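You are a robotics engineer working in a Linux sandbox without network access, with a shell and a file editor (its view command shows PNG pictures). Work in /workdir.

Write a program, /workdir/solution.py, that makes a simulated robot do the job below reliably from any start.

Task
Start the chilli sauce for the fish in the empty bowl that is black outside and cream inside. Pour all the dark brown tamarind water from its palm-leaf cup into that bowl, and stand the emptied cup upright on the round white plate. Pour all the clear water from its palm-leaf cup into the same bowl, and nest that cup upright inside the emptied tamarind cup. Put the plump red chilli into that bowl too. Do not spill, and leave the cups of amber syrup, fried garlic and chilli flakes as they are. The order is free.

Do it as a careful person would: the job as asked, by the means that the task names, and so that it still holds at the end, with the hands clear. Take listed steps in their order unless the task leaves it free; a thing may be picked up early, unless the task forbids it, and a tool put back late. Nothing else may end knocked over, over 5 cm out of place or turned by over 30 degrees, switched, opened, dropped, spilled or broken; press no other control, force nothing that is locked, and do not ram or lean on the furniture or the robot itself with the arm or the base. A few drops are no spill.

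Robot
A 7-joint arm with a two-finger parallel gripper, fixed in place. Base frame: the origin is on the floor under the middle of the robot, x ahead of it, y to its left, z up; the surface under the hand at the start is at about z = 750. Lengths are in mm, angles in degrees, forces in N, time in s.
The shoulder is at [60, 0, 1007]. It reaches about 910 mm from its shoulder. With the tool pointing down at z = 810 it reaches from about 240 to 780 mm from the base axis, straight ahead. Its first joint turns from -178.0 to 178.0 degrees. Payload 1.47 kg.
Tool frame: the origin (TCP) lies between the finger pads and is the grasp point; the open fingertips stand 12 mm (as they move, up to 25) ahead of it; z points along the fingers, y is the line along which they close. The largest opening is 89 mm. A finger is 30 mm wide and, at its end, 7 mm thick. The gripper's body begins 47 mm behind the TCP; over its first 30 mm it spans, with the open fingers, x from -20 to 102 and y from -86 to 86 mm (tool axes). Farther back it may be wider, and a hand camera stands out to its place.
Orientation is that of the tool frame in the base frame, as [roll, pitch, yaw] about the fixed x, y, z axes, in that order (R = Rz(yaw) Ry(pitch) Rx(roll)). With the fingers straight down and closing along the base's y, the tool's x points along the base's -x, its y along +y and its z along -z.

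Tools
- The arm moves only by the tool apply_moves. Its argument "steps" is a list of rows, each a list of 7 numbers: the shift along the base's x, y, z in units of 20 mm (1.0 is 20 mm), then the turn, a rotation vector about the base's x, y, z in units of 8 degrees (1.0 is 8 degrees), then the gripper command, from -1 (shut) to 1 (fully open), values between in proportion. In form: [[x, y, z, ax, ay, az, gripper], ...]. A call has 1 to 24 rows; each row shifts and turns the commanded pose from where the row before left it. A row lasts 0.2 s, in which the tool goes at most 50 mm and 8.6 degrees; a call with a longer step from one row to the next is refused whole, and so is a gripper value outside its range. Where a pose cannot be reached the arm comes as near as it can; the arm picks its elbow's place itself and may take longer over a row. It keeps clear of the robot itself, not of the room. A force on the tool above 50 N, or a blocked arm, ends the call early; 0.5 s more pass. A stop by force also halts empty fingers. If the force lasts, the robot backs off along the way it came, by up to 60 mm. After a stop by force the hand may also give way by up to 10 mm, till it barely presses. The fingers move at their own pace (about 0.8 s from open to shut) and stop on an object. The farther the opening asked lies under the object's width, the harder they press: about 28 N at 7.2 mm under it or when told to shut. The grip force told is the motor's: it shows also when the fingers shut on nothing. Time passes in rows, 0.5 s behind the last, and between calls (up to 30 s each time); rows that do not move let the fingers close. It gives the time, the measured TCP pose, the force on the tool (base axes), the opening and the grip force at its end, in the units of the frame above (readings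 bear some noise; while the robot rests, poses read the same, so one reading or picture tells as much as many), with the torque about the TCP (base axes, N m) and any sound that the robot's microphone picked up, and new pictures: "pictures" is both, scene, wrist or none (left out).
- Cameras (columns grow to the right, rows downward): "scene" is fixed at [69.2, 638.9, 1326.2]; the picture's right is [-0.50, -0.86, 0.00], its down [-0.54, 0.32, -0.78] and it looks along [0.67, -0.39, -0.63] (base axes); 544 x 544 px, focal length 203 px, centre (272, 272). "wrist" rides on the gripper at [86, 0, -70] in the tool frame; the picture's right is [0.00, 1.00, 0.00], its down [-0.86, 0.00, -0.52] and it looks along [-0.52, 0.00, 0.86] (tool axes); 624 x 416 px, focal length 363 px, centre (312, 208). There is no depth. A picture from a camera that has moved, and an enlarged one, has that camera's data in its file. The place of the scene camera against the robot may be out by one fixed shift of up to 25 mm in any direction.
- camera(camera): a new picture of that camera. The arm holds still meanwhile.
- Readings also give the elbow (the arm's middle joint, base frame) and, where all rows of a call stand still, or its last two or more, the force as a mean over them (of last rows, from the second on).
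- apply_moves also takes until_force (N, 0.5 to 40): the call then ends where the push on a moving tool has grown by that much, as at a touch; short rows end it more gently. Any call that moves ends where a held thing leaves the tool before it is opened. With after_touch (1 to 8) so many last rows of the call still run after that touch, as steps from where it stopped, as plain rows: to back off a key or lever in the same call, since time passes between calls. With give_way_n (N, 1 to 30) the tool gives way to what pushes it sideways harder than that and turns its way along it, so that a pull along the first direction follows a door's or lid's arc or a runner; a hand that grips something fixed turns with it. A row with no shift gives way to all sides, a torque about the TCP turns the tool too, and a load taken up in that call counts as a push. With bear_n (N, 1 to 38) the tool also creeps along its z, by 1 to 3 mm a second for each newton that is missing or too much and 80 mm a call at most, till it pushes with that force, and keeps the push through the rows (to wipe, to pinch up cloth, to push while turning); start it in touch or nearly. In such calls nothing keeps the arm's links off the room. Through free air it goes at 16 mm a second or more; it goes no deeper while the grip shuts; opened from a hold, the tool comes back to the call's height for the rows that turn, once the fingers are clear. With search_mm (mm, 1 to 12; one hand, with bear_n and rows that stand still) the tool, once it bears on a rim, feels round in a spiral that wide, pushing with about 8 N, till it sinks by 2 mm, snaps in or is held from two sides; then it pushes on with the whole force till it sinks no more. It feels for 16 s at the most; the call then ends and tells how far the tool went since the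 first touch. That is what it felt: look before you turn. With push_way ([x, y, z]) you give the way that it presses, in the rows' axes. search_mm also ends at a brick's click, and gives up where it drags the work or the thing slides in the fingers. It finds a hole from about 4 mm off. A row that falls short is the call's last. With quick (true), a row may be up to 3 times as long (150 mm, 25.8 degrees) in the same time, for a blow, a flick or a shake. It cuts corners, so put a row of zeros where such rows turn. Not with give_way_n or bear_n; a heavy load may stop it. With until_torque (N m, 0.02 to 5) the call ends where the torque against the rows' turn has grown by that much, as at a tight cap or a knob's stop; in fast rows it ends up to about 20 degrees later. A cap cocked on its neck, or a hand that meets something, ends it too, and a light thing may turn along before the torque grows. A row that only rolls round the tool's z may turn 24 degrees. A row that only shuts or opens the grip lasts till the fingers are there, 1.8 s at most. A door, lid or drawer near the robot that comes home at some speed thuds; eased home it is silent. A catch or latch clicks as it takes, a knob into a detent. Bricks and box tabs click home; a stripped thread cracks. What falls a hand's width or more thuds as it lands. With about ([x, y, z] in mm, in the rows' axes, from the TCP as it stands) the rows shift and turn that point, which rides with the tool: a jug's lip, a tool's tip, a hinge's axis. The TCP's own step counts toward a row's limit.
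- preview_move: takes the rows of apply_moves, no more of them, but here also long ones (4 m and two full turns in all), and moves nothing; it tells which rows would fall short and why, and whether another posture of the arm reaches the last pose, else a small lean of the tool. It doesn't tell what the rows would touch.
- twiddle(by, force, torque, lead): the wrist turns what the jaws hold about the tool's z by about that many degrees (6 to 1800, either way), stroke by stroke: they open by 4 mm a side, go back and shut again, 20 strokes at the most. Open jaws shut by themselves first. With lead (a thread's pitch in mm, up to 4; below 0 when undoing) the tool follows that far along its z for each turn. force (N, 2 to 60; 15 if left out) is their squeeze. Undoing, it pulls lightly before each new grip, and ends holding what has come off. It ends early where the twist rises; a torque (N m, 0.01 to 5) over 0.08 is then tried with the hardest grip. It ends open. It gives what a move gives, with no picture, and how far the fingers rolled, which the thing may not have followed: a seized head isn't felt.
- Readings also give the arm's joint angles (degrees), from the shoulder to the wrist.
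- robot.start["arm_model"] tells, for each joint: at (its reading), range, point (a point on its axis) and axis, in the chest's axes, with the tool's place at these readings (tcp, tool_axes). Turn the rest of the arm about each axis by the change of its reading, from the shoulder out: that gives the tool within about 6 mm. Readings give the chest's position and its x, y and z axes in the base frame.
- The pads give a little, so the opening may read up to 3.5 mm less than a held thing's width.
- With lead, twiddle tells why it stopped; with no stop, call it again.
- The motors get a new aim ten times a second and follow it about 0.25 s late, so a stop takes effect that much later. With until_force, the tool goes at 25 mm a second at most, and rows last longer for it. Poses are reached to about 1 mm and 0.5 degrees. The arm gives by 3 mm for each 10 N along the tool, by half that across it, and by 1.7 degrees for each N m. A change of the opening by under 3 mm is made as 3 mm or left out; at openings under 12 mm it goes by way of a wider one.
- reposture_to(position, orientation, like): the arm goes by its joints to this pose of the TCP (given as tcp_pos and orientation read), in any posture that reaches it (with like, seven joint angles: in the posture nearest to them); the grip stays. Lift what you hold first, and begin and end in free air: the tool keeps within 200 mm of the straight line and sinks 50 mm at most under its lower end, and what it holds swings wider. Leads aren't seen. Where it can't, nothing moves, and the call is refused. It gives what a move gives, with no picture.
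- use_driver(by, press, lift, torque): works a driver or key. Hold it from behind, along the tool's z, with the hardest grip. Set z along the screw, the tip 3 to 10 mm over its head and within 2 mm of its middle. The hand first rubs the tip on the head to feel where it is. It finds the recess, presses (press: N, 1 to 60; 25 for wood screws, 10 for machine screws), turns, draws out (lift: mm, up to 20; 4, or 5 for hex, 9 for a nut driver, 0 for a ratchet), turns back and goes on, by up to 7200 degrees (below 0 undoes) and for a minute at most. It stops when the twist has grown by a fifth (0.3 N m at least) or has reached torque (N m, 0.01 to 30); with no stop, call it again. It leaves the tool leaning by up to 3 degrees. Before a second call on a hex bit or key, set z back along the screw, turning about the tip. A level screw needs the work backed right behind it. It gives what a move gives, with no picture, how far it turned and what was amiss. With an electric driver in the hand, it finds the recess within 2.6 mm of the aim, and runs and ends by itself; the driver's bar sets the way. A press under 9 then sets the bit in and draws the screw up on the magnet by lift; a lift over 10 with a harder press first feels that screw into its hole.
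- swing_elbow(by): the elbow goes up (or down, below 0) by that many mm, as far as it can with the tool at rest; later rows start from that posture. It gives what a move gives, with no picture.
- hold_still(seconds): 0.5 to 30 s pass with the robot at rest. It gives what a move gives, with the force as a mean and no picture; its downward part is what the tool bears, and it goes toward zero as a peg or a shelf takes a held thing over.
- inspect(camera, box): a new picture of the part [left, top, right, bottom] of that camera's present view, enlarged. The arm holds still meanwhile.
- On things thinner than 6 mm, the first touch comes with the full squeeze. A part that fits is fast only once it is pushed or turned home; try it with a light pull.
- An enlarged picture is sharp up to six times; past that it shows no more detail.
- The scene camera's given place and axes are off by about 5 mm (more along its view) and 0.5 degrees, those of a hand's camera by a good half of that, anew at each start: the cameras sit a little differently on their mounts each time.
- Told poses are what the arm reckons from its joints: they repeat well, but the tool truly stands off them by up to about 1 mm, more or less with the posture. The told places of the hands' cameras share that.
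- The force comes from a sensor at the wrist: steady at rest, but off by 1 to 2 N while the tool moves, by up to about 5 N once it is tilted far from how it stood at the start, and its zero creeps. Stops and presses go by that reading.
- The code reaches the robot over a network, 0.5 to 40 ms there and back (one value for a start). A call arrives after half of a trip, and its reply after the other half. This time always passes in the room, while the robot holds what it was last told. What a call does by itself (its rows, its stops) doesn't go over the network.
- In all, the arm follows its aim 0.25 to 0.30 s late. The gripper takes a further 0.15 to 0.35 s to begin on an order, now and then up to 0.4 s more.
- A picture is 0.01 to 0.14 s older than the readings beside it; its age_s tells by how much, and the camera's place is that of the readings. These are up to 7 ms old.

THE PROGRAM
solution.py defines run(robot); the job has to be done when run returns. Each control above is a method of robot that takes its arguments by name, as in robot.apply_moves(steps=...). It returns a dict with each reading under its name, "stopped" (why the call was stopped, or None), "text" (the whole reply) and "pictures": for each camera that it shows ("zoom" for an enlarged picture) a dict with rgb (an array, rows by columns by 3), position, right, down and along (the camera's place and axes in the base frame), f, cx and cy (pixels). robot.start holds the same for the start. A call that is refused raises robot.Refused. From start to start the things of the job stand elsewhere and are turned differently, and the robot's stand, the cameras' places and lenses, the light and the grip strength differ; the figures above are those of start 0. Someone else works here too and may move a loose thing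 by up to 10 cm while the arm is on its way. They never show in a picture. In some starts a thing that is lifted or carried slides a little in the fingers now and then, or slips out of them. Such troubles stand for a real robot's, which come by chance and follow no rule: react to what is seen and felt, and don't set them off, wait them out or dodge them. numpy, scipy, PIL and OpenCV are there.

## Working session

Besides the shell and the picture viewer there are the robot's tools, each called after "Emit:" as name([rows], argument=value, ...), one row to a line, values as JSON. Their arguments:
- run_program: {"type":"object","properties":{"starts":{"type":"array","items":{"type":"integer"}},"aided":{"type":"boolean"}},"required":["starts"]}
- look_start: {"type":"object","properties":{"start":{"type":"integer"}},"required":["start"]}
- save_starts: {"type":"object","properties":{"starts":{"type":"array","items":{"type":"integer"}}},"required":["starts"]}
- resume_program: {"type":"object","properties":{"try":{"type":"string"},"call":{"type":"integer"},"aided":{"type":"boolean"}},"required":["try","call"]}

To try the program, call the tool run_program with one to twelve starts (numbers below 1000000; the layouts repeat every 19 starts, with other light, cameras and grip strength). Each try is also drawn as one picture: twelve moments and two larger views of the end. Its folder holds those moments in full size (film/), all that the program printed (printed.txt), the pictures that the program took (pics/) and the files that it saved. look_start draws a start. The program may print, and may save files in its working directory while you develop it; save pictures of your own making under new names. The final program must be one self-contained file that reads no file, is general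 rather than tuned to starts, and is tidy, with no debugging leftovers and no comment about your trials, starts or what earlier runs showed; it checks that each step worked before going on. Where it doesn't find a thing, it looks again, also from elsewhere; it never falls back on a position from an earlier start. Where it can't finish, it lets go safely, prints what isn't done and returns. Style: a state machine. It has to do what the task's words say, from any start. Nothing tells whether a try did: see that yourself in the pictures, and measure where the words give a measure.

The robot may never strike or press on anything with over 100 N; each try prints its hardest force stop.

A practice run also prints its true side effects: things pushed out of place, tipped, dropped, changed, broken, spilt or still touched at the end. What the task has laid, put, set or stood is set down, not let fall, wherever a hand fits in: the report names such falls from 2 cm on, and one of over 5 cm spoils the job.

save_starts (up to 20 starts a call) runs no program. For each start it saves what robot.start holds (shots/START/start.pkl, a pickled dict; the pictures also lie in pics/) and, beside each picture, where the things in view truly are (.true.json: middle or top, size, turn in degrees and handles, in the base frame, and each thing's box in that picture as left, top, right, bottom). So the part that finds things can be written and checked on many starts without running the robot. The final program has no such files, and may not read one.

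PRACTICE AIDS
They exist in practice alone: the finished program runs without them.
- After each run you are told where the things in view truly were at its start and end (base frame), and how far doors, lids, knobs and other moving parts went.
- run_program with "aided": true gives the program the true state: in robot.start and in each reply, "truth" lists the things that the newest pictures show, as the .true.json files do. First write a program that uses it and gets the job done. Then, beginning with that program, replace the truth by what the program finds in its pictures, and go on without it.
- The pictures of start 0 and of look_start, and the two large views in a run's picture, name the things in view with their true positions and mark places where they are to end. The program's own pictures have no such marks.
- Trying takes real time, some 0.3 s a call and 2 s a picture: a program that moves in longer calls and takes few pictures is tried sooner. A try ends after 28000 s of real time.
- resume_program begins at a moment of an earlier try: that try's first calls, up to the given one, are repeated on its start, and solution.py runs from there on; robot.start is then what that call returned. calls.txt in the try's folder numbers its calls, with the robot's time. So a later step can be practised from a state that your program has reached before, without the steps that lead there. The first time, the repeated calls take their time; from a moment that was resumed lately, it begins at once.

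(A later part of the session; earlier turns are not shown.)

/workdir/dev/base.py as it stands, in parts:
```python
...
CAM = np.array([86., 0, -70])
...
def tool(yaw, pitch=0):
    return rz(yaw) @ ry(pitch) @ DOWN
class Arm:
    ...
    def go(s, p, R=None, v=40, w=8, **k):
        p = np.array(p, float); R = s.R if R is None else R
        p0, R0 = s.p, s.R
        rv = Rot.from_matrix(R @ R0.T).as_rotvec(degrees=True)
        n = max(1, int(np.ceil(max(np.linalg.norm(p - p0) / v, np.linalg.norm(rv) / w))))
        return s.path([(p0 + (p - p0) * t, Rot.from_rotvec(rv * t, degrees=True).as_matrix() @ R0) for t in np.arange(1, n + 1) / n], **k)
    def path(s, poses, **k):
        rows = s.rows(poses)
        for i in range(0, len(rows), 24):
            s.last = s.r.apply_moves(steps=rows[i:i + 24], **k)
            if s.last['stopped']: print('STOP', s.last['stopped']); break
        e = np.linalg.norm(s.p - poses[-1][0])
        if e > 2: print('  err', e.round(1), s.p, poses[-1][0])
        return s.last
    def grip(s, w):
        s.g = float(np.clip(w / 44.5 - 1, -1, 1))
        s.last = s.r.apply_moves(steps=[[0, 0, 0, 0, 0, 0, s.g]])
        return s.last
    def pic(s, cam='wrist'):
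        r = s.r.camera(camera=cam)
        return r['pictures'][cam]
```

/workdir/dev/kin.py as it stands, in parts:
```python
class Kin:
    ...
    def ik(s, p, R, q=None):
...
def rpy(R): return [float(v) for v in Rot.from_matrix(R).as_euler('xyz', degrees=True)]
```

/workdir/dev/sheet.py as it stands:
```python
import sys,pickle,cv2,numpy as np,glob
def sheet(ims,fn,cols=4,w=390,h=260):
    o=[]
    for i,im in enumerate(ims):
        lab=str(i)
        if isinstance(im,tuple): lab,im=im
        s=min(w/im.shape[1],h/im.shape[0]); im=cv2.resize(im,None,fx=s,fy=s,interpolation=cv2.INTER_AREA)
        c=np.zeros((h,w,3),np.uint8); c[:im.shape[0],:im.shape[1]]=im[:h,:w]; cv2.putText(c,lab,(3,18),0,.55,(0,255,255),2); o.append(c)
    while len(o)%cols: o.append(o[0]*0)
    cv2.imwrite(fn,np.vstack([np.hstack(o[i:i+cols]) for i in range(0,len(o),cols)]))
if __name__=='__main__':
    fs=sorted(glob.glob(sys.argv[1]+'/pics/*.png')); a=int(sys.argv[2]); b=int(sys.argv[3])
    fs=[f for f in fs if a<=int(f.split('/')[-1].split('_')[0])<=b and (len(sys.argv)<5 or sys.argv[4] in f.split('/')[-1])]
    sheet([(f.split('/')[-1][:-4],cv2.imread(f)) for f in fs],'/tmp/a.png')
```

```bash
cd /workdir; head -24 runs/003_start16/printed.txt | cut -c1-200; python3 dev/sheet.py runs/003_start16 1 50
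```

```text
jump [ 27.8   1.1   0.  127.3   0.   51.6  20.8] [18.3, 1.2, 9.7, 127.2, -0.6, 51.7, 21.4] 3.1
down 4.3 [459.1 209.8 780.2] [18.8, 15.4, 8.8, 132.6, -4.8, 32.4, 24.5] 88.8 0.0 [0.1, -0.3, 0.2] [0.06, 0.02, -0.01]
grip 5.9 [459.2 209.9 780.5] [18.8, 15.4, 8.8, 132.6, -4.8, 32.4, 24.5] 64.0 19.3 [-0.1, -0.4, 0.2] [0.07, -0.01, 0.0]
up 7.8 [459.  209.6 880.1] [17.9, 3.0, 10.0, 128.7, -1.0, 48.4, 21.7] 64.0 18.5 [-0.3, 0.0, -0.9] [0.01, -0.04, 0.0]
over 12.8 [448.1  53.4 867.4] [9.8, -6.1, -2.0, 141.5, -0.4, 44.9, -83.9] 64.0 18.7 [0.3, 0.0, -0.1] [0.01, 0.04, 0.0]
10 14.6 [448.2  52.6 865.1] [9.6, -6.0, -6.2, 142.3, 13.8, 44.2, -98.5] 64.0 17.7 [-0.3, -0.3, -0.2] [0.04, -0.05, 0.0]
20 16.1 [447.   51.4 864.6] [8.8, -4.8, -10.0, 141.6, 26.0, 47.4, -111.6] 64.0 18.4 [-0.4, 0.0, -0.3] [0.0, -0.05, -0.03]
30 17.8 [447.7  47.9 862. ] [6.8, -1.5, -13.8, 139.8, 37.7, 53.4, -124.8] 64.0 18.4 [-0.7, 0.3, 0.5] [-0.08, -0.07, -0.05]
40 19.4 [448.6  43.2 864.9] [3.7, 2.6, -16.7, 136.8, 45.7, 62.2, -134.8] 64.0 17.9 [-0.6, -0.2, -0.3] [0.06, -0.04, -0.07]
50 20.9 [447.9  36.9 871.3] [-0.1, 7.2, -18.8, 133.7, 51.2, 72.4, -142.5] 64.0 18.5 [-1.1, 0.1, -0.1] [0.01, -0.09, -0.16]
60 22.7 [448.8  30.4 877.6] [-4.5, 13.6, -19.8, 129.6, 55.3, 83.3, -148.0] 64.0 17.9 [-1.6, 0.3, 0.1] [-0.01, -0.1, -0.23]
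70 24.4 [448.9  23.  880.2] [-9.2, 20.5, -19.6, 125.8, 58.6, 93.5, -153.3] 64.0 18.4 [-1.0, 0.3, -0.2] [0.04, -0.03, -0.18]
80 26.2 [448.2  15.  884.2] [-14.1, 27.8, -18.3, 121.5, 60.9, 103.5, -157.3] 64.0 17.9 [-1.3, 0.4, -0.2] [0.03, -0.01, -0.24]
90 27.9 [449.7   5.9 884.8] [-19.0, 36.1, -15.8, 116.1, 62.5, 113.1, -159.6] 64.0 17.8 [-1.2, 0.3, -0.4] [0.08, 0.01, -0.24]
back 32.0 [448.2  53.6 877.2] [6.2, -7.5, 1.8, 141.1, 0.0, 46.2, -83.8] 64.0 18.3 [-0.2, -0.2, 0.0] [0.04, -0.02, 0.01]
plate 36.6 [492.  531.4 879.1] [47.2, 49.7, 7.0, 58.5, -5.8, 71.6, 53.3] 64.0 18.4 [-0.1, 0.2, 0.6] [-0.02, -0.01, 0.01]
STOP stopped in row 13: the force on the tool changed by as much as was asked; the commanded pose now lies on the row's line, as far along as the tool got
  err 11.9 [491.6 530.6 786.9] [492. 531. 775.]
touch 40.7 [491.6 530.6 786.9] [46.9, 55.3, 6.6, 63.8, -5.9, 61.1, 53.7] 64.0 18.1 [-0.1, 0.1, 0.1] [0.02, -0.03, 0.01]
open 42.0 [491.6 530.6 786.9] [46.9, 55.3, 6.6, 63.8, -5.9, 61.1, 53.7] 88.8 0.0 [-0.1, 0.0, -0.3] [0.0, -0.01, 0.01]
jump [14.4 21.7  0.  99.8  0.  58.5  9.4] [12.4, 21.7, 2.3, 99.9, -1.0, 58.3, 10.1] 44.9
down 46.2 [607.6 141.1 782.7] [14.1, 32.0, 0.4, 105.1, -0.6, 43.0, 10.0] 88.8 0.0 [-0.1, -0.2, -0.4] [0.05, 0.0, -0.01]
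grip 47.3 [607.7 141.1 783.9] [14.1, 31.9, 0.4, 105.1, -0.6, 43.1, 10.0] 59.6 0.1 [-0.4, -0.1, -0.3] [0.02, -0.06, -0.01]
up 49.2 [607.7 141.7 883.4] [14.0, 22.9, 0.6, 100.9, -0.5, 56.2, 9.9] 59.6 0.1 [0.0, 0.4, -0.7] [-0.05, 0.02, 0.01]
```

View /tmp/a.png

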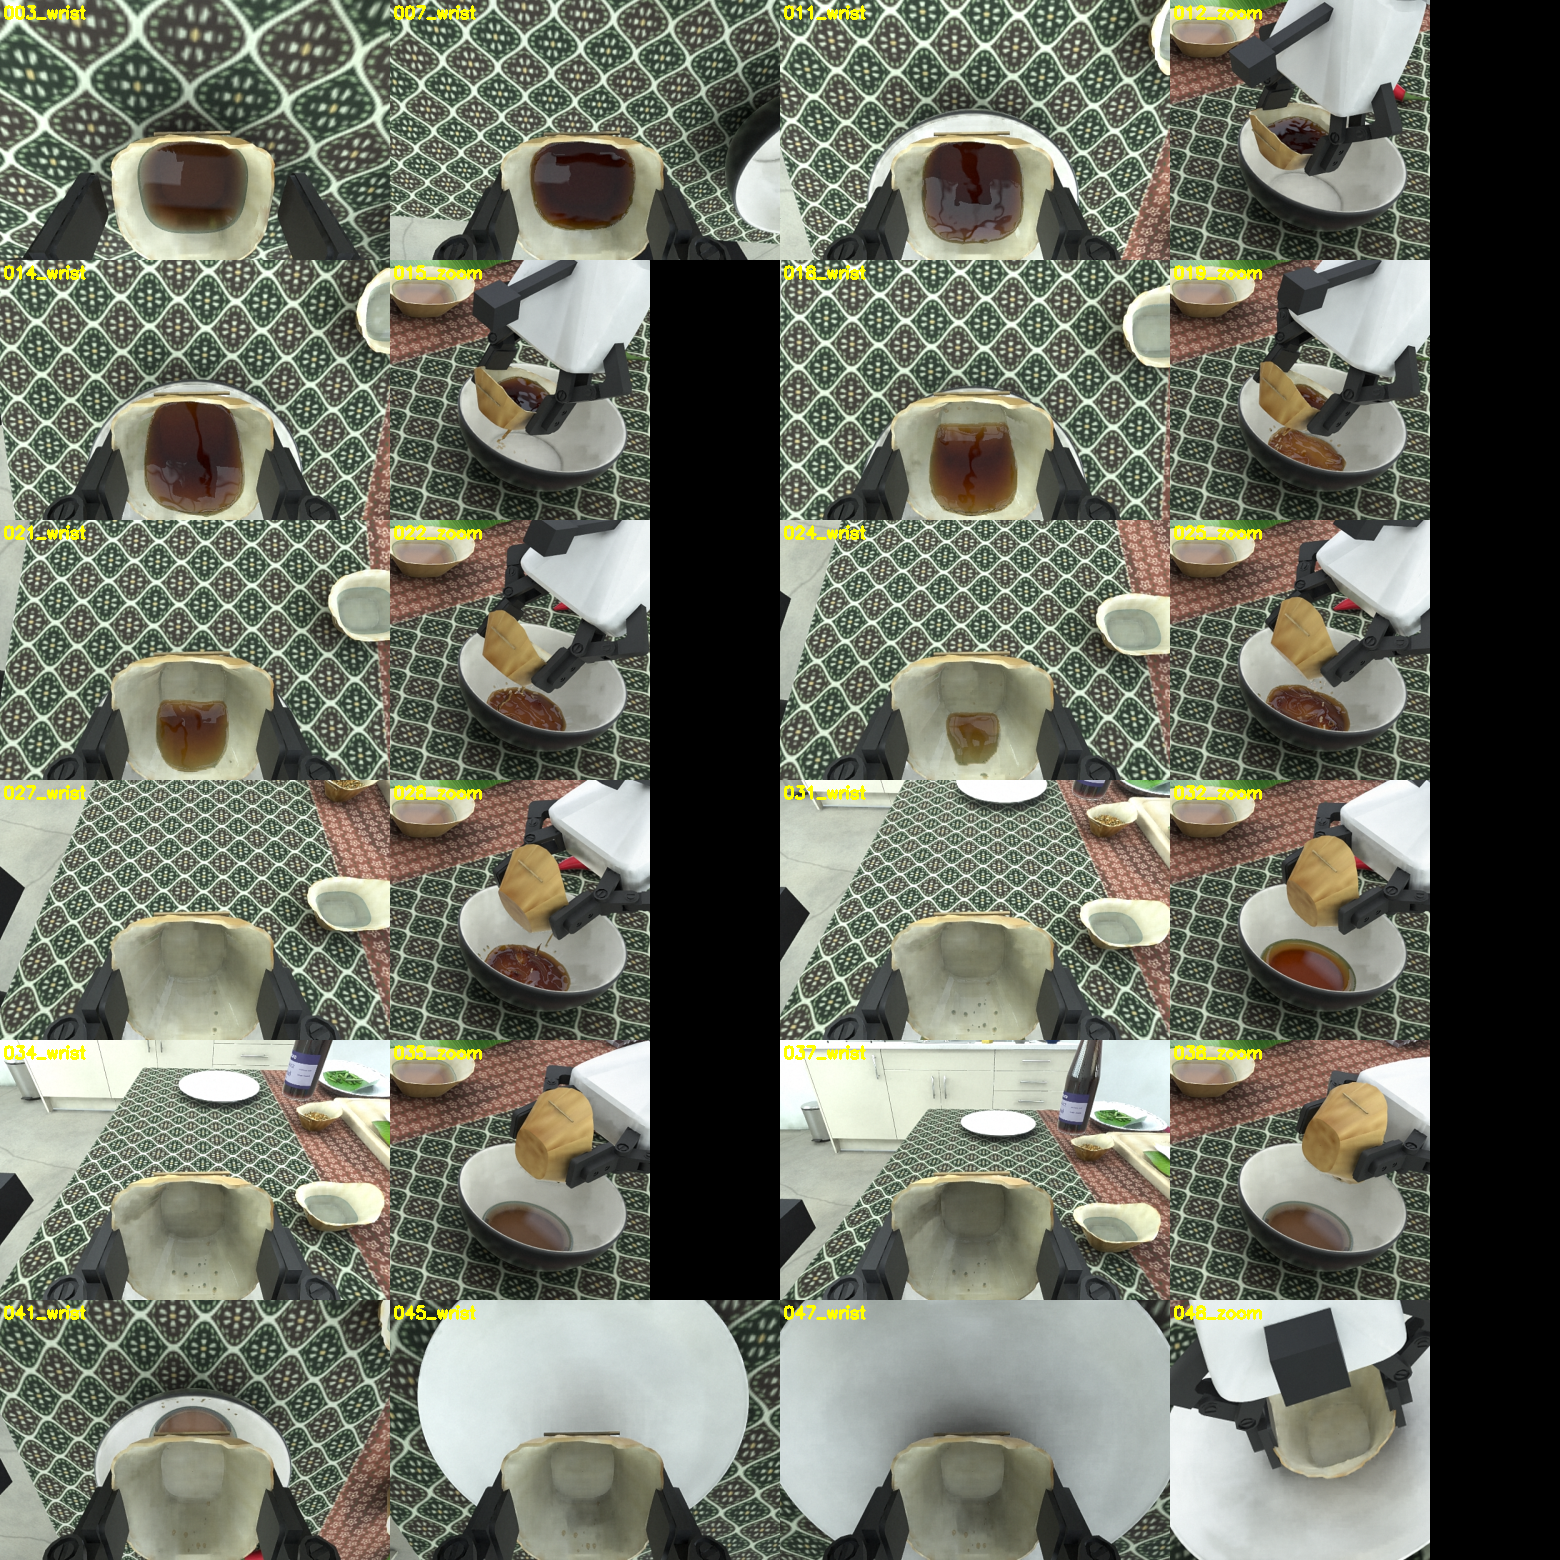

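```bash
cd /workdir; cat > dev/e3.py <<'E'
def zoom(robot, P, half=25):
    c = robot.start['pictures']['scene']; d = np.array(P) - c['position']
    u = c['cx'] + c['f'] * (d @ c['right']) / (d @ c['along']); v = c['cy'] + c['f'] * (d @ c['down']) / (d @ c['along'])
    return robot.inspect(camera='scene', box=[int(u - half), int(v - half), int(u + half), int(v + half)])['pictures']['zoom']
def run(robot):
    np.set_printoptions(suppress=True, precision=1, linewidth=150)
    a = Arm(robot); k = Kin(robot.start)
    T = {t['name']: t for t in robot.start['truth']}
    def jump(p, R):
        q, ok = k.ik(np.array(p, float), R)
        a.last = robot.reposture_to(position=[float(v) for v in p], orientation=rpy(R), like=[float(v) for v in q])
    def st(t): print(t, a.last['clock'], a.p, a.last['width'], a.last['grasp_force'], a.last['contact_force'], a.last.get('sound',''))
    b = np.array(T['cereal bowl']['centre']); az = np.degrees(np.arctan2(b[1], b[0] - 60))
    pl = np.array(T['side plate']['centre'])
    c = np.array(T['plump red chilli']['centre']); yaw = T['plump red chilli']['yaw']
    jump([c[0], c[1], 880], tool(yaw)); a.pic()
    for w in (89, 45, 15, 0):
        a.grip(w); a.go([c[0]-70, c[1], 790]); a.go([c[0]-70, c[1], 750], v=3, until_force=3); st('table'); a.go([c[0]-70, c[1], 800])
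    a.grip(50); a.go([c[0], c[1], 800]); a.go([c[0], c[1], 777]); a.pic(); a.grip(0); st('chilli'); a.go(a.p + [0, 0, 100]); a.pic(); st('up')
    a.go([b[0], b[1], 870], tool(180)); a.pic(); a.go([b[0], b[1], 810]); a.go([b[0], b[1], 775], v=3, until_force=2); st('bowl'); zoom(robot, b); a.pic(); a.grip(40); a.go(a.p + [0, 0, 100]); a.pic()
    for name, flip, rimz in (('tamarind cup', 180, 30.5), ('water cup', 180, 33.5)):
        a.grip(89)
        c = np.array(T[name]['centre']); yaw = T[name]['yaw'] + flip
        R = tool(yaw)
        jump([c[0], c[1], 900], R)
        for dz in (25, 22, 19, 16, 13, 8):
            a.go([c[0], c[1], 750 + rimz + dz]); a.grip(50); st(dz); a.grip(80)
        a.go([c[0], c[1], 750 + rimz + 2]); a.grip(0); st('grip')
        a.go(a.p + [0, 0, 100], v=15); st('up'); a.pic()
        h = az + 90
        lip = np.array([-48., 0, -8])
        R = tool(h); L = np.r_[b[:2] + 10 * np.array([np.cos(np.radians(h)), np.sin(np.radians(h))]), 870]
        a.go(L - R @ lip, R, v=15, w=4); st('over')
        for t in (30, 45, 60, 70, 80):
            R = tool(h, t); L[2] = max(830, 870 - t)
            a.go(L - R @ lip, R, v=10, w=2); st(t)
            a.pic()
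        a.path([(L + [0, 0, 80 - t] * np.array(.5) - tool(h, t) @ lip, tool(h, t)) for t in range(75, -1, -5)]); st('back')
        a.go([pl[0], pl[1], 880], tool(180), v=25, w=6); st('plate')
        a.go([pl[0], pl[1], 830]); a.pic()
        a.go([pl[0], pl[1], 775], v=3, until_force=3); st('touch'); zoom(robot, pl, 25)
        a.grip(89); st('open')
        a.go(a.p + [0, 0, 100]); a.pic(); zoom(robot, pl, 25)
E
cat dev/base.py dev/kin.py dev/e3.py > solution.py
```

```text
(no output)
```

Emit:
run_program(starts=[13], aided=true)

```text
start 13: the program ran to its end; ended at 161 s after 124 calls; force stops 1, the hardest at 50 N; side effects: none; picture: runs/004_start13/film.png
truly, at the start (base frame, mm): tamarind cup middle [512.0, 340.0, 772.0], turned -90.0 degrees; cereal bowl middle [433.0, 134.0, 784.0], turned -91.0 degrees; side plate middle [306.0, 334.0, 760.0], turned 86.0 degrees; water cup middle [549.0, -58.0, 774.0], turned -105.0 degrees; plump red chilli middle [392.0, -138.0, 759.0], turned 166.0 degrees
truly, at the end (base frame, mm): tamarind cup middle [305.0, 334.0, 778.0], turned 2.0 degrees; cereal bowl middle [433.0, 134.0, 784.0], turned -91.0 degrees; side plate middle [306.0, 334.0, 760.0], turned 86.0 degrees; water cup middle [305.0, 335.0, 786.0], turned -1.0 degrees; garlic cup middle [626.0, 370.0, 770.0], turned 28.0 degrees; fish sauce bottle middle [637.0, 521.0, 895.0], turned -90.0 degrees; cap middle [637.0, 521.0, 1034.0], turned -90.0 degrees
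50.2 0.1 [0.3, 0.0, 0.3] 
19 52.2 [512.2 339.8 800.5] 50.2 0.4 [1.1, 0.1, 1.8] 
16 59.8 [513.6 341.1 801.6] 51.2 1.9 [0.0, 0.1, 5.7] 
  err 4.6 [510.5 338.7 789.3] [512.  340.  793.5]
13 63.7 [510.6 339.1 788.9] 64.0 21.0 [0.3, -0.5, 1.4] 
8 66.9 [512.  340.9 788. ] 64.0 20.7 [0.3, 0.3, 0.8] 
grip 70.7 [511.6 340.7 782.6] 64.0 21.0 [0.4, -0.1, 0.4] 
up 72.6 [511.5 340.3 882.5] 64.0 21.5 [0.3, -0.2, -0.5] 
over 76.6 [445.6  98.9 862.4] 64.0 20.8 [0.4, 0.0, -0.2] 
30 80.1 [445.9 101.1 855.9] 64.0 21.1 [0.2, 0.0, -0.2] 
45 82.3 [442.7 105.6 858.4] 64.0 21.2 [0.6, -0.1, -0.1] 
60 84.4 [440.  114.6 867.5] 64.0 20.4 [0.7, 0.4, 0.2] 
70 86.2 [437.7 121.1 871.9] 64.0 20.9 [0.8, 0.1, 0.2] 
80 88.1 [435.6 127.4 876.1] 64.0 21.5 [0.7, 0.3, -0.1] 
back 91.8 [446.1  98.8 862.4] 64.0 20.9 [0.4, 0.0, 0.3] 
plate 94.8 [304.9 333.7 880.7] 64.0 20.7 [0.4, 0.0, 0.3] 
STOP stopped in row 16: the force on the tool changed by as much as was asked; the commanded pose now lies on the row's line, as far along as the tool got
  err 13.6 [306.1 333.9 788.6] [306. 334. 775.]
touch 99.5 [306.1 333.9 788.6] 64.0 20.4 [0.1, 0.1, 1.1] 
open 100.8 [306.1 333.9 788.6] 88.8 0.0 [0.4, 0.0, 0.4] 
  err 2.8 [549.5 -55.3 808.2] [549.  -58.  808.5]
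25 106.9 [548.8 -55.6 808. ] 49.5 0.1 [0.4, 0.1, 0.3] 
22 110.3 [549.6 -57.8 805.9] 49.5 0.2 [0.5, 0.1, 0.2] 
19 113.8 [548.5 -58.1 803.5] 50.5 1.1 [0.4, 0.2, 2.7] 
16 121.2 [550.1 -58.2 803.1] 51.5 2.8 [-0.7, 0.3, 6.0] 
  err 3.5 [547.8 -57.6 793.2] [549.  -58.  796.5]
13 125.6 [547.6 -58.1 793. ] 59.1 20.3 [0.2, 0.0, 0.4] 
8 128.6 [549.5 -58.1 792. ] 58.7 16.9 [0.4, 0.0, 1.0] 
grip 132.4 [548.7 -57.4 785.2] 58.7 21.0 [0.3, 0.1, 0.5] 
up 134.3 [548.9 -57.6 884.9] 58.7 20.9 [0.3, 0.0, 0.1] 
over 137.5 [445.7  98.3 861.8] 58.7 20.8 [0.2, 0.1, 0.0] 
30 141.0 [446.4  99.9 857.1] 58.7 20.7 [0.7, 0.2, -0.1] 
45 143.2 [442.3 106.7 857.7] 58.7 20.5 [0.5, 0.1, 0.1] 
60 145.3 [440.9 114.4 868.5] 58.7 20.7 [1.0, 0.0, 0.6] 
70 146.9 [437.9 120.7 872.1] 58.7 20.5 [0.8, 0.0, 0.3] 
80 148.5 [434.9 128.  876. ] 58.7 21.0 [0.7, 0.1, 0.3] 
back 152.2 [445.7  98.7 862.3] 58.7 20.9 [0.1, 0.1, 0.2] 
plate 155.3 [306.1 334.2 879.9] 58.7 20.9 [0.6, 0.3, 0.4] 
STOP stopped in row 10: the force on the tool changed by as much as was asked; the commanded pose now lies on the row's line, as far along as the tool got
  err 31.6 [306.1 333.4 806.6] [306. 334. 775.]
touch 158.8 [306.1 333.4 806.6] 58.7 21.1 [0.3, 0.1, 1.1] 
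open 160.1 [306.1 333.4 806.6] 88.4 0.1 [0.5, 0.2, 0.5]
```

```bash
cd /workdir; head -22 runs/004_start13/printed.txt | cut -c1-200; python3 dev/sheet.py runs/004_start13 1 150
```

```text
STOP stopped in row 12: the force on the tool changed by as much as was asked; the commanded pose now lies on the row's line, as far along as the tool got
  err 12.3 [ 322.1 -138.2  762.3] [ 322. -138.  750.]
table 8.1 [ 322.1 -138.2  762.3] 88.8 0.0 [0.0, 0.3, 0.9] 
STOP stopped in row 8: the force on the tool changed by as much as was asked; the commanded pose now lies on the row's line, as far along as the tool got
  err 23.4 [ 321.9 -138.1  773.4] [ 322. -138.  750.]
table 13.2 [ 321.9 -138.1  773.4] 45.2 0.1 [0.6, 0.2, 0.8] 
STOP stopped in row 7: the force on the tool changed by as much as was asked; the commanded pose now lies on the row's line, as far along as the tool got
  err 25.1 [ 322.2 -138.5  775.1] [ 322. -138.  750.]
table 18.0 [ 322.2 -138.5  775.1] 15.2 0.2 [0.5, 0.0, 0.5] 
STOP stopped in row 7: the force on the tool passed its limit at 50 N (the readings are from after the stop); the commanded pose is now the measured one
  err 24.2 [ 321.9 -138.7  774.2] [ 322. -138.  750.]
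table 22.7 [ 321.9 -138.7  774.2] 0.0 7.2 [-1.3, 0.7, 4.9] 
chilli 28.6 [ 392.  -138.2  777.4] 19.1 20.6 [0.2, -0.1, 0.3] 
up 29.7 [ 391.5 -138.4  876.5] 19.1 20.8 [0.2, 0.1, 0.1] 
STOP stopped in row 6: the force on the tool changed by as much as was asked; the commanded pose now lies on the row's line, as far along as the tool got
  err 22.9 [433.3 134.4 797.9] [433. 134. 775.]
bowl 35.1 [433.3 134.4 797.9] 18.8 20.9 [0.2, 0.1, 0.1] 
25 45.4 [511.4 339.5 805.8] 50.2 0.1 [0.2, 0.1, 0.2] 
22 48.8 [512.2 340.4 802. ] 50.2 0.1 [0.3, 0.0, 0.3] 
19 52.2 [512.2 339.8 800.5] 50.2 0.4 [1.1, 0.1, 1.8] 
16 59.8 [513.6 341.1 801.6] 51.2 1.9 [0.0, 0.1, 5.7] 
  err 4.6 [510.5 338.7 789.3] [512.  340.  793.5]
```

View /tmp/a.png

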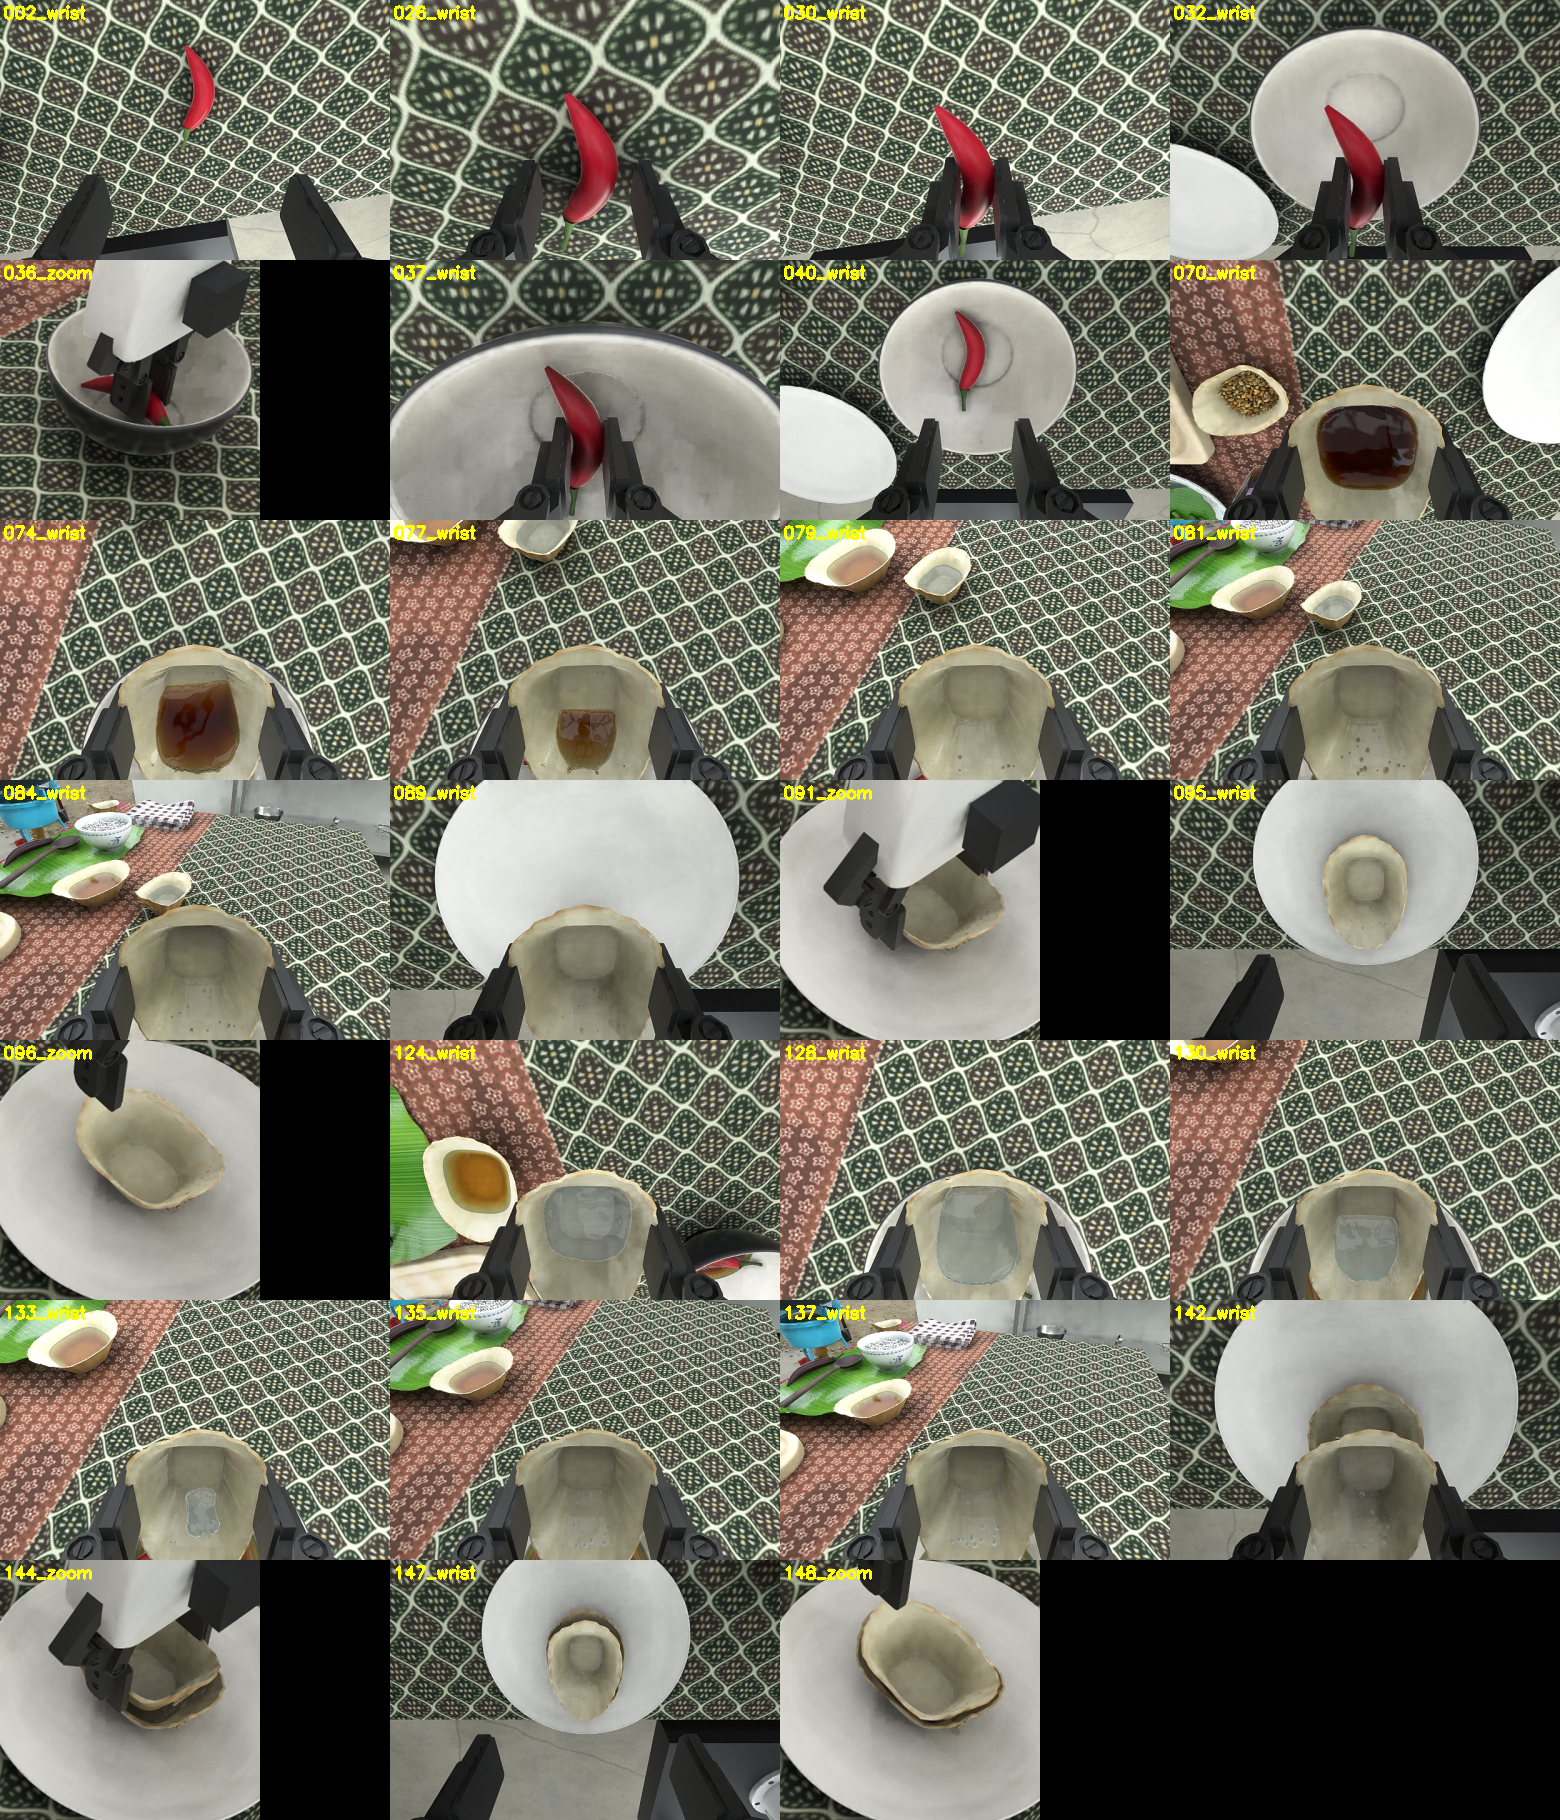

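```bash
cd /workdir; cat > dev/e4.py <<'E'
def run(robot):
    np.set_printoptions(suppress=True, precision=1, linewidth=150)
    a = Arm(robot); k = Kin(robot.start)
    T = {t['name']: t for t in robot.start['truth']}
    out = []
    def jump(p, R):
        q, ok = k.ik(np.array(p, float), R)
        try: a.last = robot.reposture_to(position=[float(v) for v in p], orientation=rpy(R), like=[float(v) for v in q])
        except robot.Refused as e: print('REF', e, p, q)
    def pic(tag):
        r = robot.camera(camera='wrist')
        T.update({t['name']: t for t in r['truth']})
        out.append((tag, r['pictures']['wrist'], a.p, a.R, {t['name']: t for t in r['truth']}))
    R = tool(180, 25)
    for y in (450, 150, -150):
        jump(np.array([520, y, 1250.]) - R @ CAM, R); pic('survey')
    for name in ('plump red chilli', 'palm syrup cup', 'water cup', 'tamarind cup', 'garlic cup', 'cereal bowl', 'side plate'):
        if name not in T: print('missing', name); continue
        c = np.array(T[name]['centre']); r = np.hypot(c[0] - 60, c[1]); az = np.degrees(np.arctan2(c[1], c[0] - 60))
        R = tool(180 + (az if name != 'garlic cup' else 0), np.interp(r, [350, 550], [0, 31]))
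        p = c - (R @ np.array([-0.42, 0, 0.907])) * (300 if name == 'side plate' else 240) - R @ CAM
        jump(p, R); pic(name)
    pickle.dump((T, out), open('views.pkl', 'wb'))
E
cat dev/base.py dev/kin.py dev/e4.py > solution.py
```

```text
(no output)
```

Emit:
run_program(starts=[95,96,97,98,99,100,101,102,103,104], aided=true)

```text
start 95: the program ran to its end; ended at 19 s after 20 calls; force stops 0; side effects: none; picture: runs/005_start95/film.png
truly, at the start (base frame, mm): tamarind cup middle [606.0, 247.0, 772.0], turned -175.0 degrees; cereal bowl middle [331.0, 125.0, 784.0], turned 173.0 degrees; side plate middle [304.0, 355.0, 760.0], turned 108.0 degrees; water cup middle [625.0, 127.0, 774.0], turned -103.0 degrees; plump red chilli middle [558.0, -192.0, 759.0], turned -154.0 degrees; cap middle [637.0, 521.0, 1034.0], turned -90.0 degrees
truly, at the end (base frame, mm): tamarind cup middle [606.0, 247.0, 772.0], turned -175.0 degrees; cereal bowl middle [331.0, 125.0, 784.0], turned 173.0 degrees; side plate middle [304.0, 355.0, 760.0], turned 108.0 degrees; water cup middle [625.0, 127.0, 774.0], turned -103.0 degrees; garlic cup middle [626.0, 370.0, 770.0], turned 28.0 degrees; cap middle [637.0, 521.0, 1034.0], turned -90.0 degrees; fish sauce bottle middle [637.0, 521.0, 895.0], turned -90.0 degrees

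start 96: the program ran to its end; ended at 19 s after 20 calls; force stops 0; side effects: none; picture: runs/005_start96/film.png
truly, at the start (base frame, mm): tamarind cup middle [620.0, 214.0, 772.0], turned 5.0 degrees; cereal bowl middle [321.0, -62.0, 784.0], turned -139.0 degrees; side plate middle [405.0, 219.0, 760.0], turned 116.0 degrees; water cup middle [542.0, 16.0, 774.0], turned 175.0 degrees; plump red chilli middle [592.0, -196.0, 759.0], turned -3.0 degrees
truly, at the end (base frame, mm): tamarind cup middle [620.0, 214.0, 772.0], turned 5.0 degrees; cereal bowl middle [321.0, -62.0, 784.0], turned -139.0 degrees; side plate middle [405.0, 219.0, 760.0], turned 116.0 degrees; water cup middle [542.0, 16.0, 774.0], turned 175.0 degrees; garlic cup middle [625.0, 370.0, 770.0], turned 28.0 degrees; cap middle [637.0, 521.0, 1034.0], turned -90.0 degrees; fish sauce bottle middle [637.0, 521.0, 895.0], turned -90.0 degrees; small banana leaf middle [772.0, 255.0, 771.0], its own corners [[714.0, 347.0, 775.0], [714.0, 170.0, 774.0], [828.0, 165.0, 770.0], [838.0, 341.0, 770.0]], 100% lying open; palm syrup cup middle [662.0, -46.0, 770.0], turned -110.0 degrees; chopping board middle [790.0, 256.0, 760.0], turned -91.0 degrees; crispy fried fish middle [813.0, 250.0, 788.0], turned -95.0 degrees; kitchen paper middle [812.0, 245.0, 773.0], its own corners [[750.0, 380.0, 781.0], [727.0, 123.0, 785.0], [875.0, 109.0, 774.0], [897.0, 366.0, 789.0]], 100% lying open

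start 97: the program ran to its end; ended at 20 s after 20 calls; force stops 0; side effects: none; picture: runs/005_start97/film.png
truly, at the start (base frame, mm): tamarind cup middle [574.0, 274.0, 772.0], turned 153.0 degrees; cereal bowl middle [327.0, 159.0, 784.0], turned 151.0 degrees; side plate middle [309.0, 516.0, 760.0], turned 42.0 degrees; water cup middle [522.0, 136.0, 774.0], turned -27.0 degrees; plump red chilli middle [558.0, -259.0, 759.0], turned -98.0 degrees
truly, at the end (base frame, mm): tamarind cup middle [574.0, 274.0, 772.0], turned 153.0 degrees; cereal bowl middle [327.0, 159.0, 784.0], turned 151.0 degrees; side plate middle [309.0, 516.0, 760.0], turned 42.0 degrees; water cup middle [522.0, 136.0, 774.0], turned -27.0 degrees; plump red chilli middle [558.0, -259.0, 759.0], turned -98.0 degrees; cap middle [637.0, 571.0, 1034.0], turned -90.0 degrees; fish sauce bottle middle [637.0, 571.0, 895.0], turned -90.0 degrees; garlic cup middle [626.0, 420.0, 770.0], turned 28.0 degrees

start 98: the program ran to its end; ended at 24 s after 20 calls; force stops 0; side effects: none; picture: runs/005_start98/film.png
truly, at the start (base frame, mm): tamarind cup middle [633.0, 312.0, 772.0], turned -104.0 degrees; cereal bowl middle [421.0, 3.0, 784.0], turned -6.0 degrees; side plate middle [335.0, 519.0, 760.0], turned -149.0 degrees; water cup middle [501.0, 268.0, 774.0], turned 2.0 degrees; plump red chilli middle [326.0, -169.0, 759.0], turned 68.0 degrees
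truly, at the end (base frame, mm): tamarind cup middle [633.0, 312.0, 772.0], turned -104.0 degrees; cereal bowl middle [421.0, 3.0, 784.0], turned -6.0 degrees; side plate middle [335.0, 519.0, 760.0], turned -149.0 degrees; water cup middle [501.0, 268.0, 774.0], turned 2.0 degrees; plump red chilli middle [326.0, -169.0, 759.0], turned 68.0 degrees; cap middle [637.0, 571.0, 1034.0], turned -90.0 degrees; fish sauce bottle middle [637.0, 571.0, 895.0], turned -90.0 degrees; garlic cup middle [626.0, 420.0, 770.0], turned 28.0 degrees

start 99: the program ran to its end; ended at 21 s after 20 calls; force stops 0; side effects: none; picture: runs/005_start99/film.png
truly, at the start (base frame, mm): tamarind cup middle [581.0, 262.0, 772.0], turned -65.0 degrees; cereal bowl middle [333.0, 56.0, 784.0], turned -70.0 degrees; side plate middle [391.0, 520.0, 760.0], turned 52.0 degrees; water cup middle [607.0, 150.0, 774.0], turned 6.0 degrees; plump red chilli middle [543.0, 34.0, 759.0], turned -108.0 degrees
truly, at the end (base frame, mm): tamarind cup middle [581.0, 262.0, 772.0], turned -65.0 degrees; cereal bowl middle [333.0, 56.0, 784.0], turned -70.0 degrees; side plate middle [391.0, 520.0, 760.0], turned 52.0 degrees; water cup middle [607.0, 150.0, 774.0], turned 6.0 degrees; plump red chilli middle [543.0, 34.0, 759.0], turned -108.0 degrees; cap middle [637.0, 571.0, 1034.0], turned -90.0 degrees; fish sauce bottle middle [637.0, 571.0, 895.0], turned -90.0 degrees; garlic cup middle [626.0, 420.0, 770.0], turned 28.0 degrees

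start 100: the program ran to its end; ended at 21 s after 20 calls; force stops 0; side effects: none; picture: runs/005_start100/film.png
truly, at the start (base frame, mm): tamarind cup middle [621.0, 347.0, 772.0], turned -72.0 degrees; cereal bowl middle [424.0, 76.0, 784.0], turned -5.0 degrees; side plate middle [383.0, 495.0, 760.0], turned -116.0 degrees; water cup middle [615.0, 221.0, 774.0], turned -169.0 degrees; plump red chilli middle [278.0, 29.0, 759.0], turned 169.0 degrees; palm syrup cup middle [662.0, 54.0, 770.0], turned -110.0 degrees
truly, at the end (base frame, mm): tamarind cup middle [621.0, 347.0, 772.0], turned -72.0 degrees; cereal bowl middle [424.0, 76.0, 784.0], turned -5.0 degrees; side plate middle [383.0, 495.0, 760.0], turned -116.0 degrees; water cup middle [615.0, 221.0, 774.0], turned -169.0 degrees; plump red chilli middle [278.0, 29.0, 759.0], turned 169.0 degrees; garlic cup middle [626.0, 470.0, 770.0], turned 28.0 degrees; cap middle [637.0, 621.0, 1034.0], turned -90.0 degrees; fish sauce bottle middle [637.0, 621.0, 895.0], turned -90.0 degrees

start 101: the program ran to its end; ended at 20 s after 18 calls; force stops 0; side effects: none; picture: runs/005_start101/film.png
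truly, at the start (base frame, mm): tamarind cup middle [583.0, 277.0, 772.0], turned 5.0 degrees; cereal bowl middle [340.0, 131.0, 784.0], turned -92.0 degrees; side plate middle [309.0, 350.0, 760.0], turned -1.0 degrees; water cup middle [531.0, -57.0, 774.0], turned 87.0 degrees; plump red chilli middle [373.0, -328.0, 759.0], turned 151.0 degrees
truly, at the end (base frame, mm): tamarind cup middle [583.0, 277.0, 772.0], turned 5.0 degrees; cereal bowl middle [340.0, 131.0, 784.0], turned -92.0 degrees; side plate middle [309.0, 350.0, 760.0], turned -1.0 degrees; water cup middle [531.0, -57.0, 774.0], turned 87.0 degrees; garlic cup middle [626.0, 420.0, 770.0], turned 28.0 degrees; cap middle [637.0, 571.0, 1034.0], turned -90.0 degrees; fish sauce bottle middle [637.0, 571.0, 895.0], turned -90.0 degrees
missing palm syrup cup

start 102: the program ran to its end; ended at 22 s after 20 calls; force stops 0; side effects: none; picture: runs/005_start102/film.png
truly, at the start (base frame, mm): tamarind cup middle [466.0, 355.0, 772.0], turned -86.0 degrees; cereal bowl middle [457.0, 150.0, 784.0], turned -71.0 degrees; side plate middle [408.0, 607.0, 760.0], turned -106.0 degrees; water cup middle [618.0, 197.0, 774.0], turned -122.0 degrees; plump red chilli middle [561.0, -148.0, 759.0], turned -118.0 degrees
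truly, at the end (base frame, mm): tamarind cup middle [466.0, 355.0, 772.0], turned -86.0 degrees; cereal bowl middle [457.0, 150.0, 784.0], turned -71.0 degrees; side plate middle [408.0, 607.0, 760.0], turned -106.0 degrees; water cup middle [618.0, 197.0, 774.0], turned -122.0 degrees; plump red chilli middle [561.0, -148.0, 759.0], turned -118.0 degrees; cap middle [637.0, 621.0, 1034.0], turned -90.0 degrees; fish sauce bottle middle [637.0, 621.0, 895.0], turned -90.0 degrees; garlic cup middle [626.0, 470.0, 770.0], turned 28.0 degrees

start 103: the program ran to its end; ended at 18 s after 20 calls; force stops 0; side effects: none; picture: runs/005_start103/film.png
truly, at the start (base frame, mm): tamarind cup middle [582.0, 274.0, 772.0], turned 2.0 degrees; cereal bowl middle [273.0, -92.0, 784.0], turned 97.0 degrees; side plate middle [359.0, 317.0, 760.0], turned -43.0 degrees; water cup middle [605.0, 148.0, 774.0], turned 16.0 degrees; plump red chilli middle [395.0, -233.0, 759.0], turned 138.0 degrees
truly, at the end (base frame, mm): tamarind cup middle [582.0, 274.0, 772.0], turned 2.0 degrees; cereal bowl middle [273.0, -92.0, 784.0], turned 97.0 degrees; side plate middle [359.0, 317.0, 760.0], turned -43.0 degrees; water cup middle [605.0, 148.0, 774.0], turned 16.0 degrees; plump red chilli middle [395.0, -233.0, 759.0], turned 138.0 degrees; garlic cup middle [626.0, 420.0, 770.0], turned 28.0 degrees; cap middle [637.0, 571.0, 1034.0], turned -90.0 degrees; fish sauce bottle middle [637.0, 571.0, 895.0], turned -90.0 degrees
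REF it found no way there; nothing moved [286.6 -97.9 931.7] [-23.4 -45.7   0.  160.1   0.   65.6  -0. ]

start 104: the program ran to its end; ended at 22 s after 20 calls; force stops 0; side effects: none; picture: runs/005_start104/film.png
truly, at the start (base frame, mm): tamarind cup middle [655.0, 228.0, 772.0], turned -20.0 degrees; cereal bowl middle [473.0, -12.0, 784.0], turned -148.0 degrees; side plate middle [382.0, 294.0, 760.0], turned -132.0 degrees; water cup middle [630.0, 112.0, 774.0], turned -104.0 degrees; plump red chilli middle [420.0, -189.0, 759.0], turned -58.0 degrees
truly, at the end (base frame, mm): tamarind cup middle [655.0, 228.0, 772.0], turned -20.0 degrees; cereal bowl middle [473.0, -12.0, 784.0], turned -148.0 degrees; side plate middle [382.0, 294.0, 760.0], turned -132.0 degrees; water cup middle [630.0, 112.0, 774.0], turned -104.0 degrees; plump red chilli middle [420.0, -189.0, 759.0], turned -58.0 degrees; garlic cup middle [676.0, 370.0, 770.0], turned 28.0 degrees; cap middle [687.0, 521.0, 1034.0], turned -90.0 degrees; fish sauce bottle middle [687.0, 521.0, 895.0], turned -90.0 degrees
```

```bash
cd /workdir; python3 -c "
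import pickle,sys
sys.path.insert(0,'dev')
from sheet import *
ims=[]
for s in (95,98,104):
    T,o=pickle.load(open(f'runs/005_start{s}/views.pkl','rb'))
    ims+=[(f'{s} {x[0]}',x[1]['rgb'][:,:,::-1]) for x in o][:8]
sheet(ims,'/tmp/a.png')
for k,t in T.items(): print(k,t['centre'],t.get('size'),t.get('foot_top_z'))
"
```

```text
tamarind cup [655.0, 228.0, 772.0] [104.0, 64.0, 44.0] [750.0, 794.0]
cereal bowl [473.0, -12.0, 784.0] [150.0, 148.0, 68.0] [750.0, 818.0]
side plate [382.0, 294.0, 760.0] [200.0, 197.0, 20.0] [750.0, 770.0]
water cup [630.0, 112.0, 774.0] [96.0, 59.0, 48.0] [750.0, 798.0]
plump red chilli [420.0, -189.0, 759.0] [98.0, 33.0, 19.0] [750.0, 769.0]
cap [687.0, 521.0, 1034.0] [34.0, 34.0, 20.0] [1024.0, 1044.0]
fish sauce bottle [687.0, 521.0, 895.0] [74.0, 74.0, 291.0] [750.0, 1041.0]
garlic cup [676.0, 370.0, 770.0] [96.0, 59.0, 41.0] [750.0, 791.0]
palm syrup cup [712.0, -46.0, 770.0] [122.0, 76.0, 41.0] [750.0, 791.0]
sugar bowl [803.0, -204.0, 778.0] [112.0, 109.0, 56.0] [750.0, 806.0]
checked towel [771.0, -399.0, 762.0] None None
dark wooden spoon [876.0, -92.0, 764.0] [225.0, 49.0, 20.0] [749.0, 778.0]
large banana leaf [857.0, -144.0, 754.0] None None
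dried chilli [943.0, -128.0, 760.0] [138.0, 33.0, 19.0] [751.0, 770.0]
crispy fried fish [863.0, 250.0, 788.0] [270.0, 116.0, 36.0] [767.0, 809.0]
small banana leaf [822.0, 255.0, 771.0] None None
kitchen paper [862.0, 245.0, 773.0] None None
chopping board [840.0, 256.0, 760.0] [420.0, 196.0, 20.0] [750.0, 770.0]
platter's banana leaf [846.0, 598.0, 760.0] None None
oval platter [845.0, 605.0, 764.0] [279.0, 190.0, 28.0] [750.0, 778.0]
```

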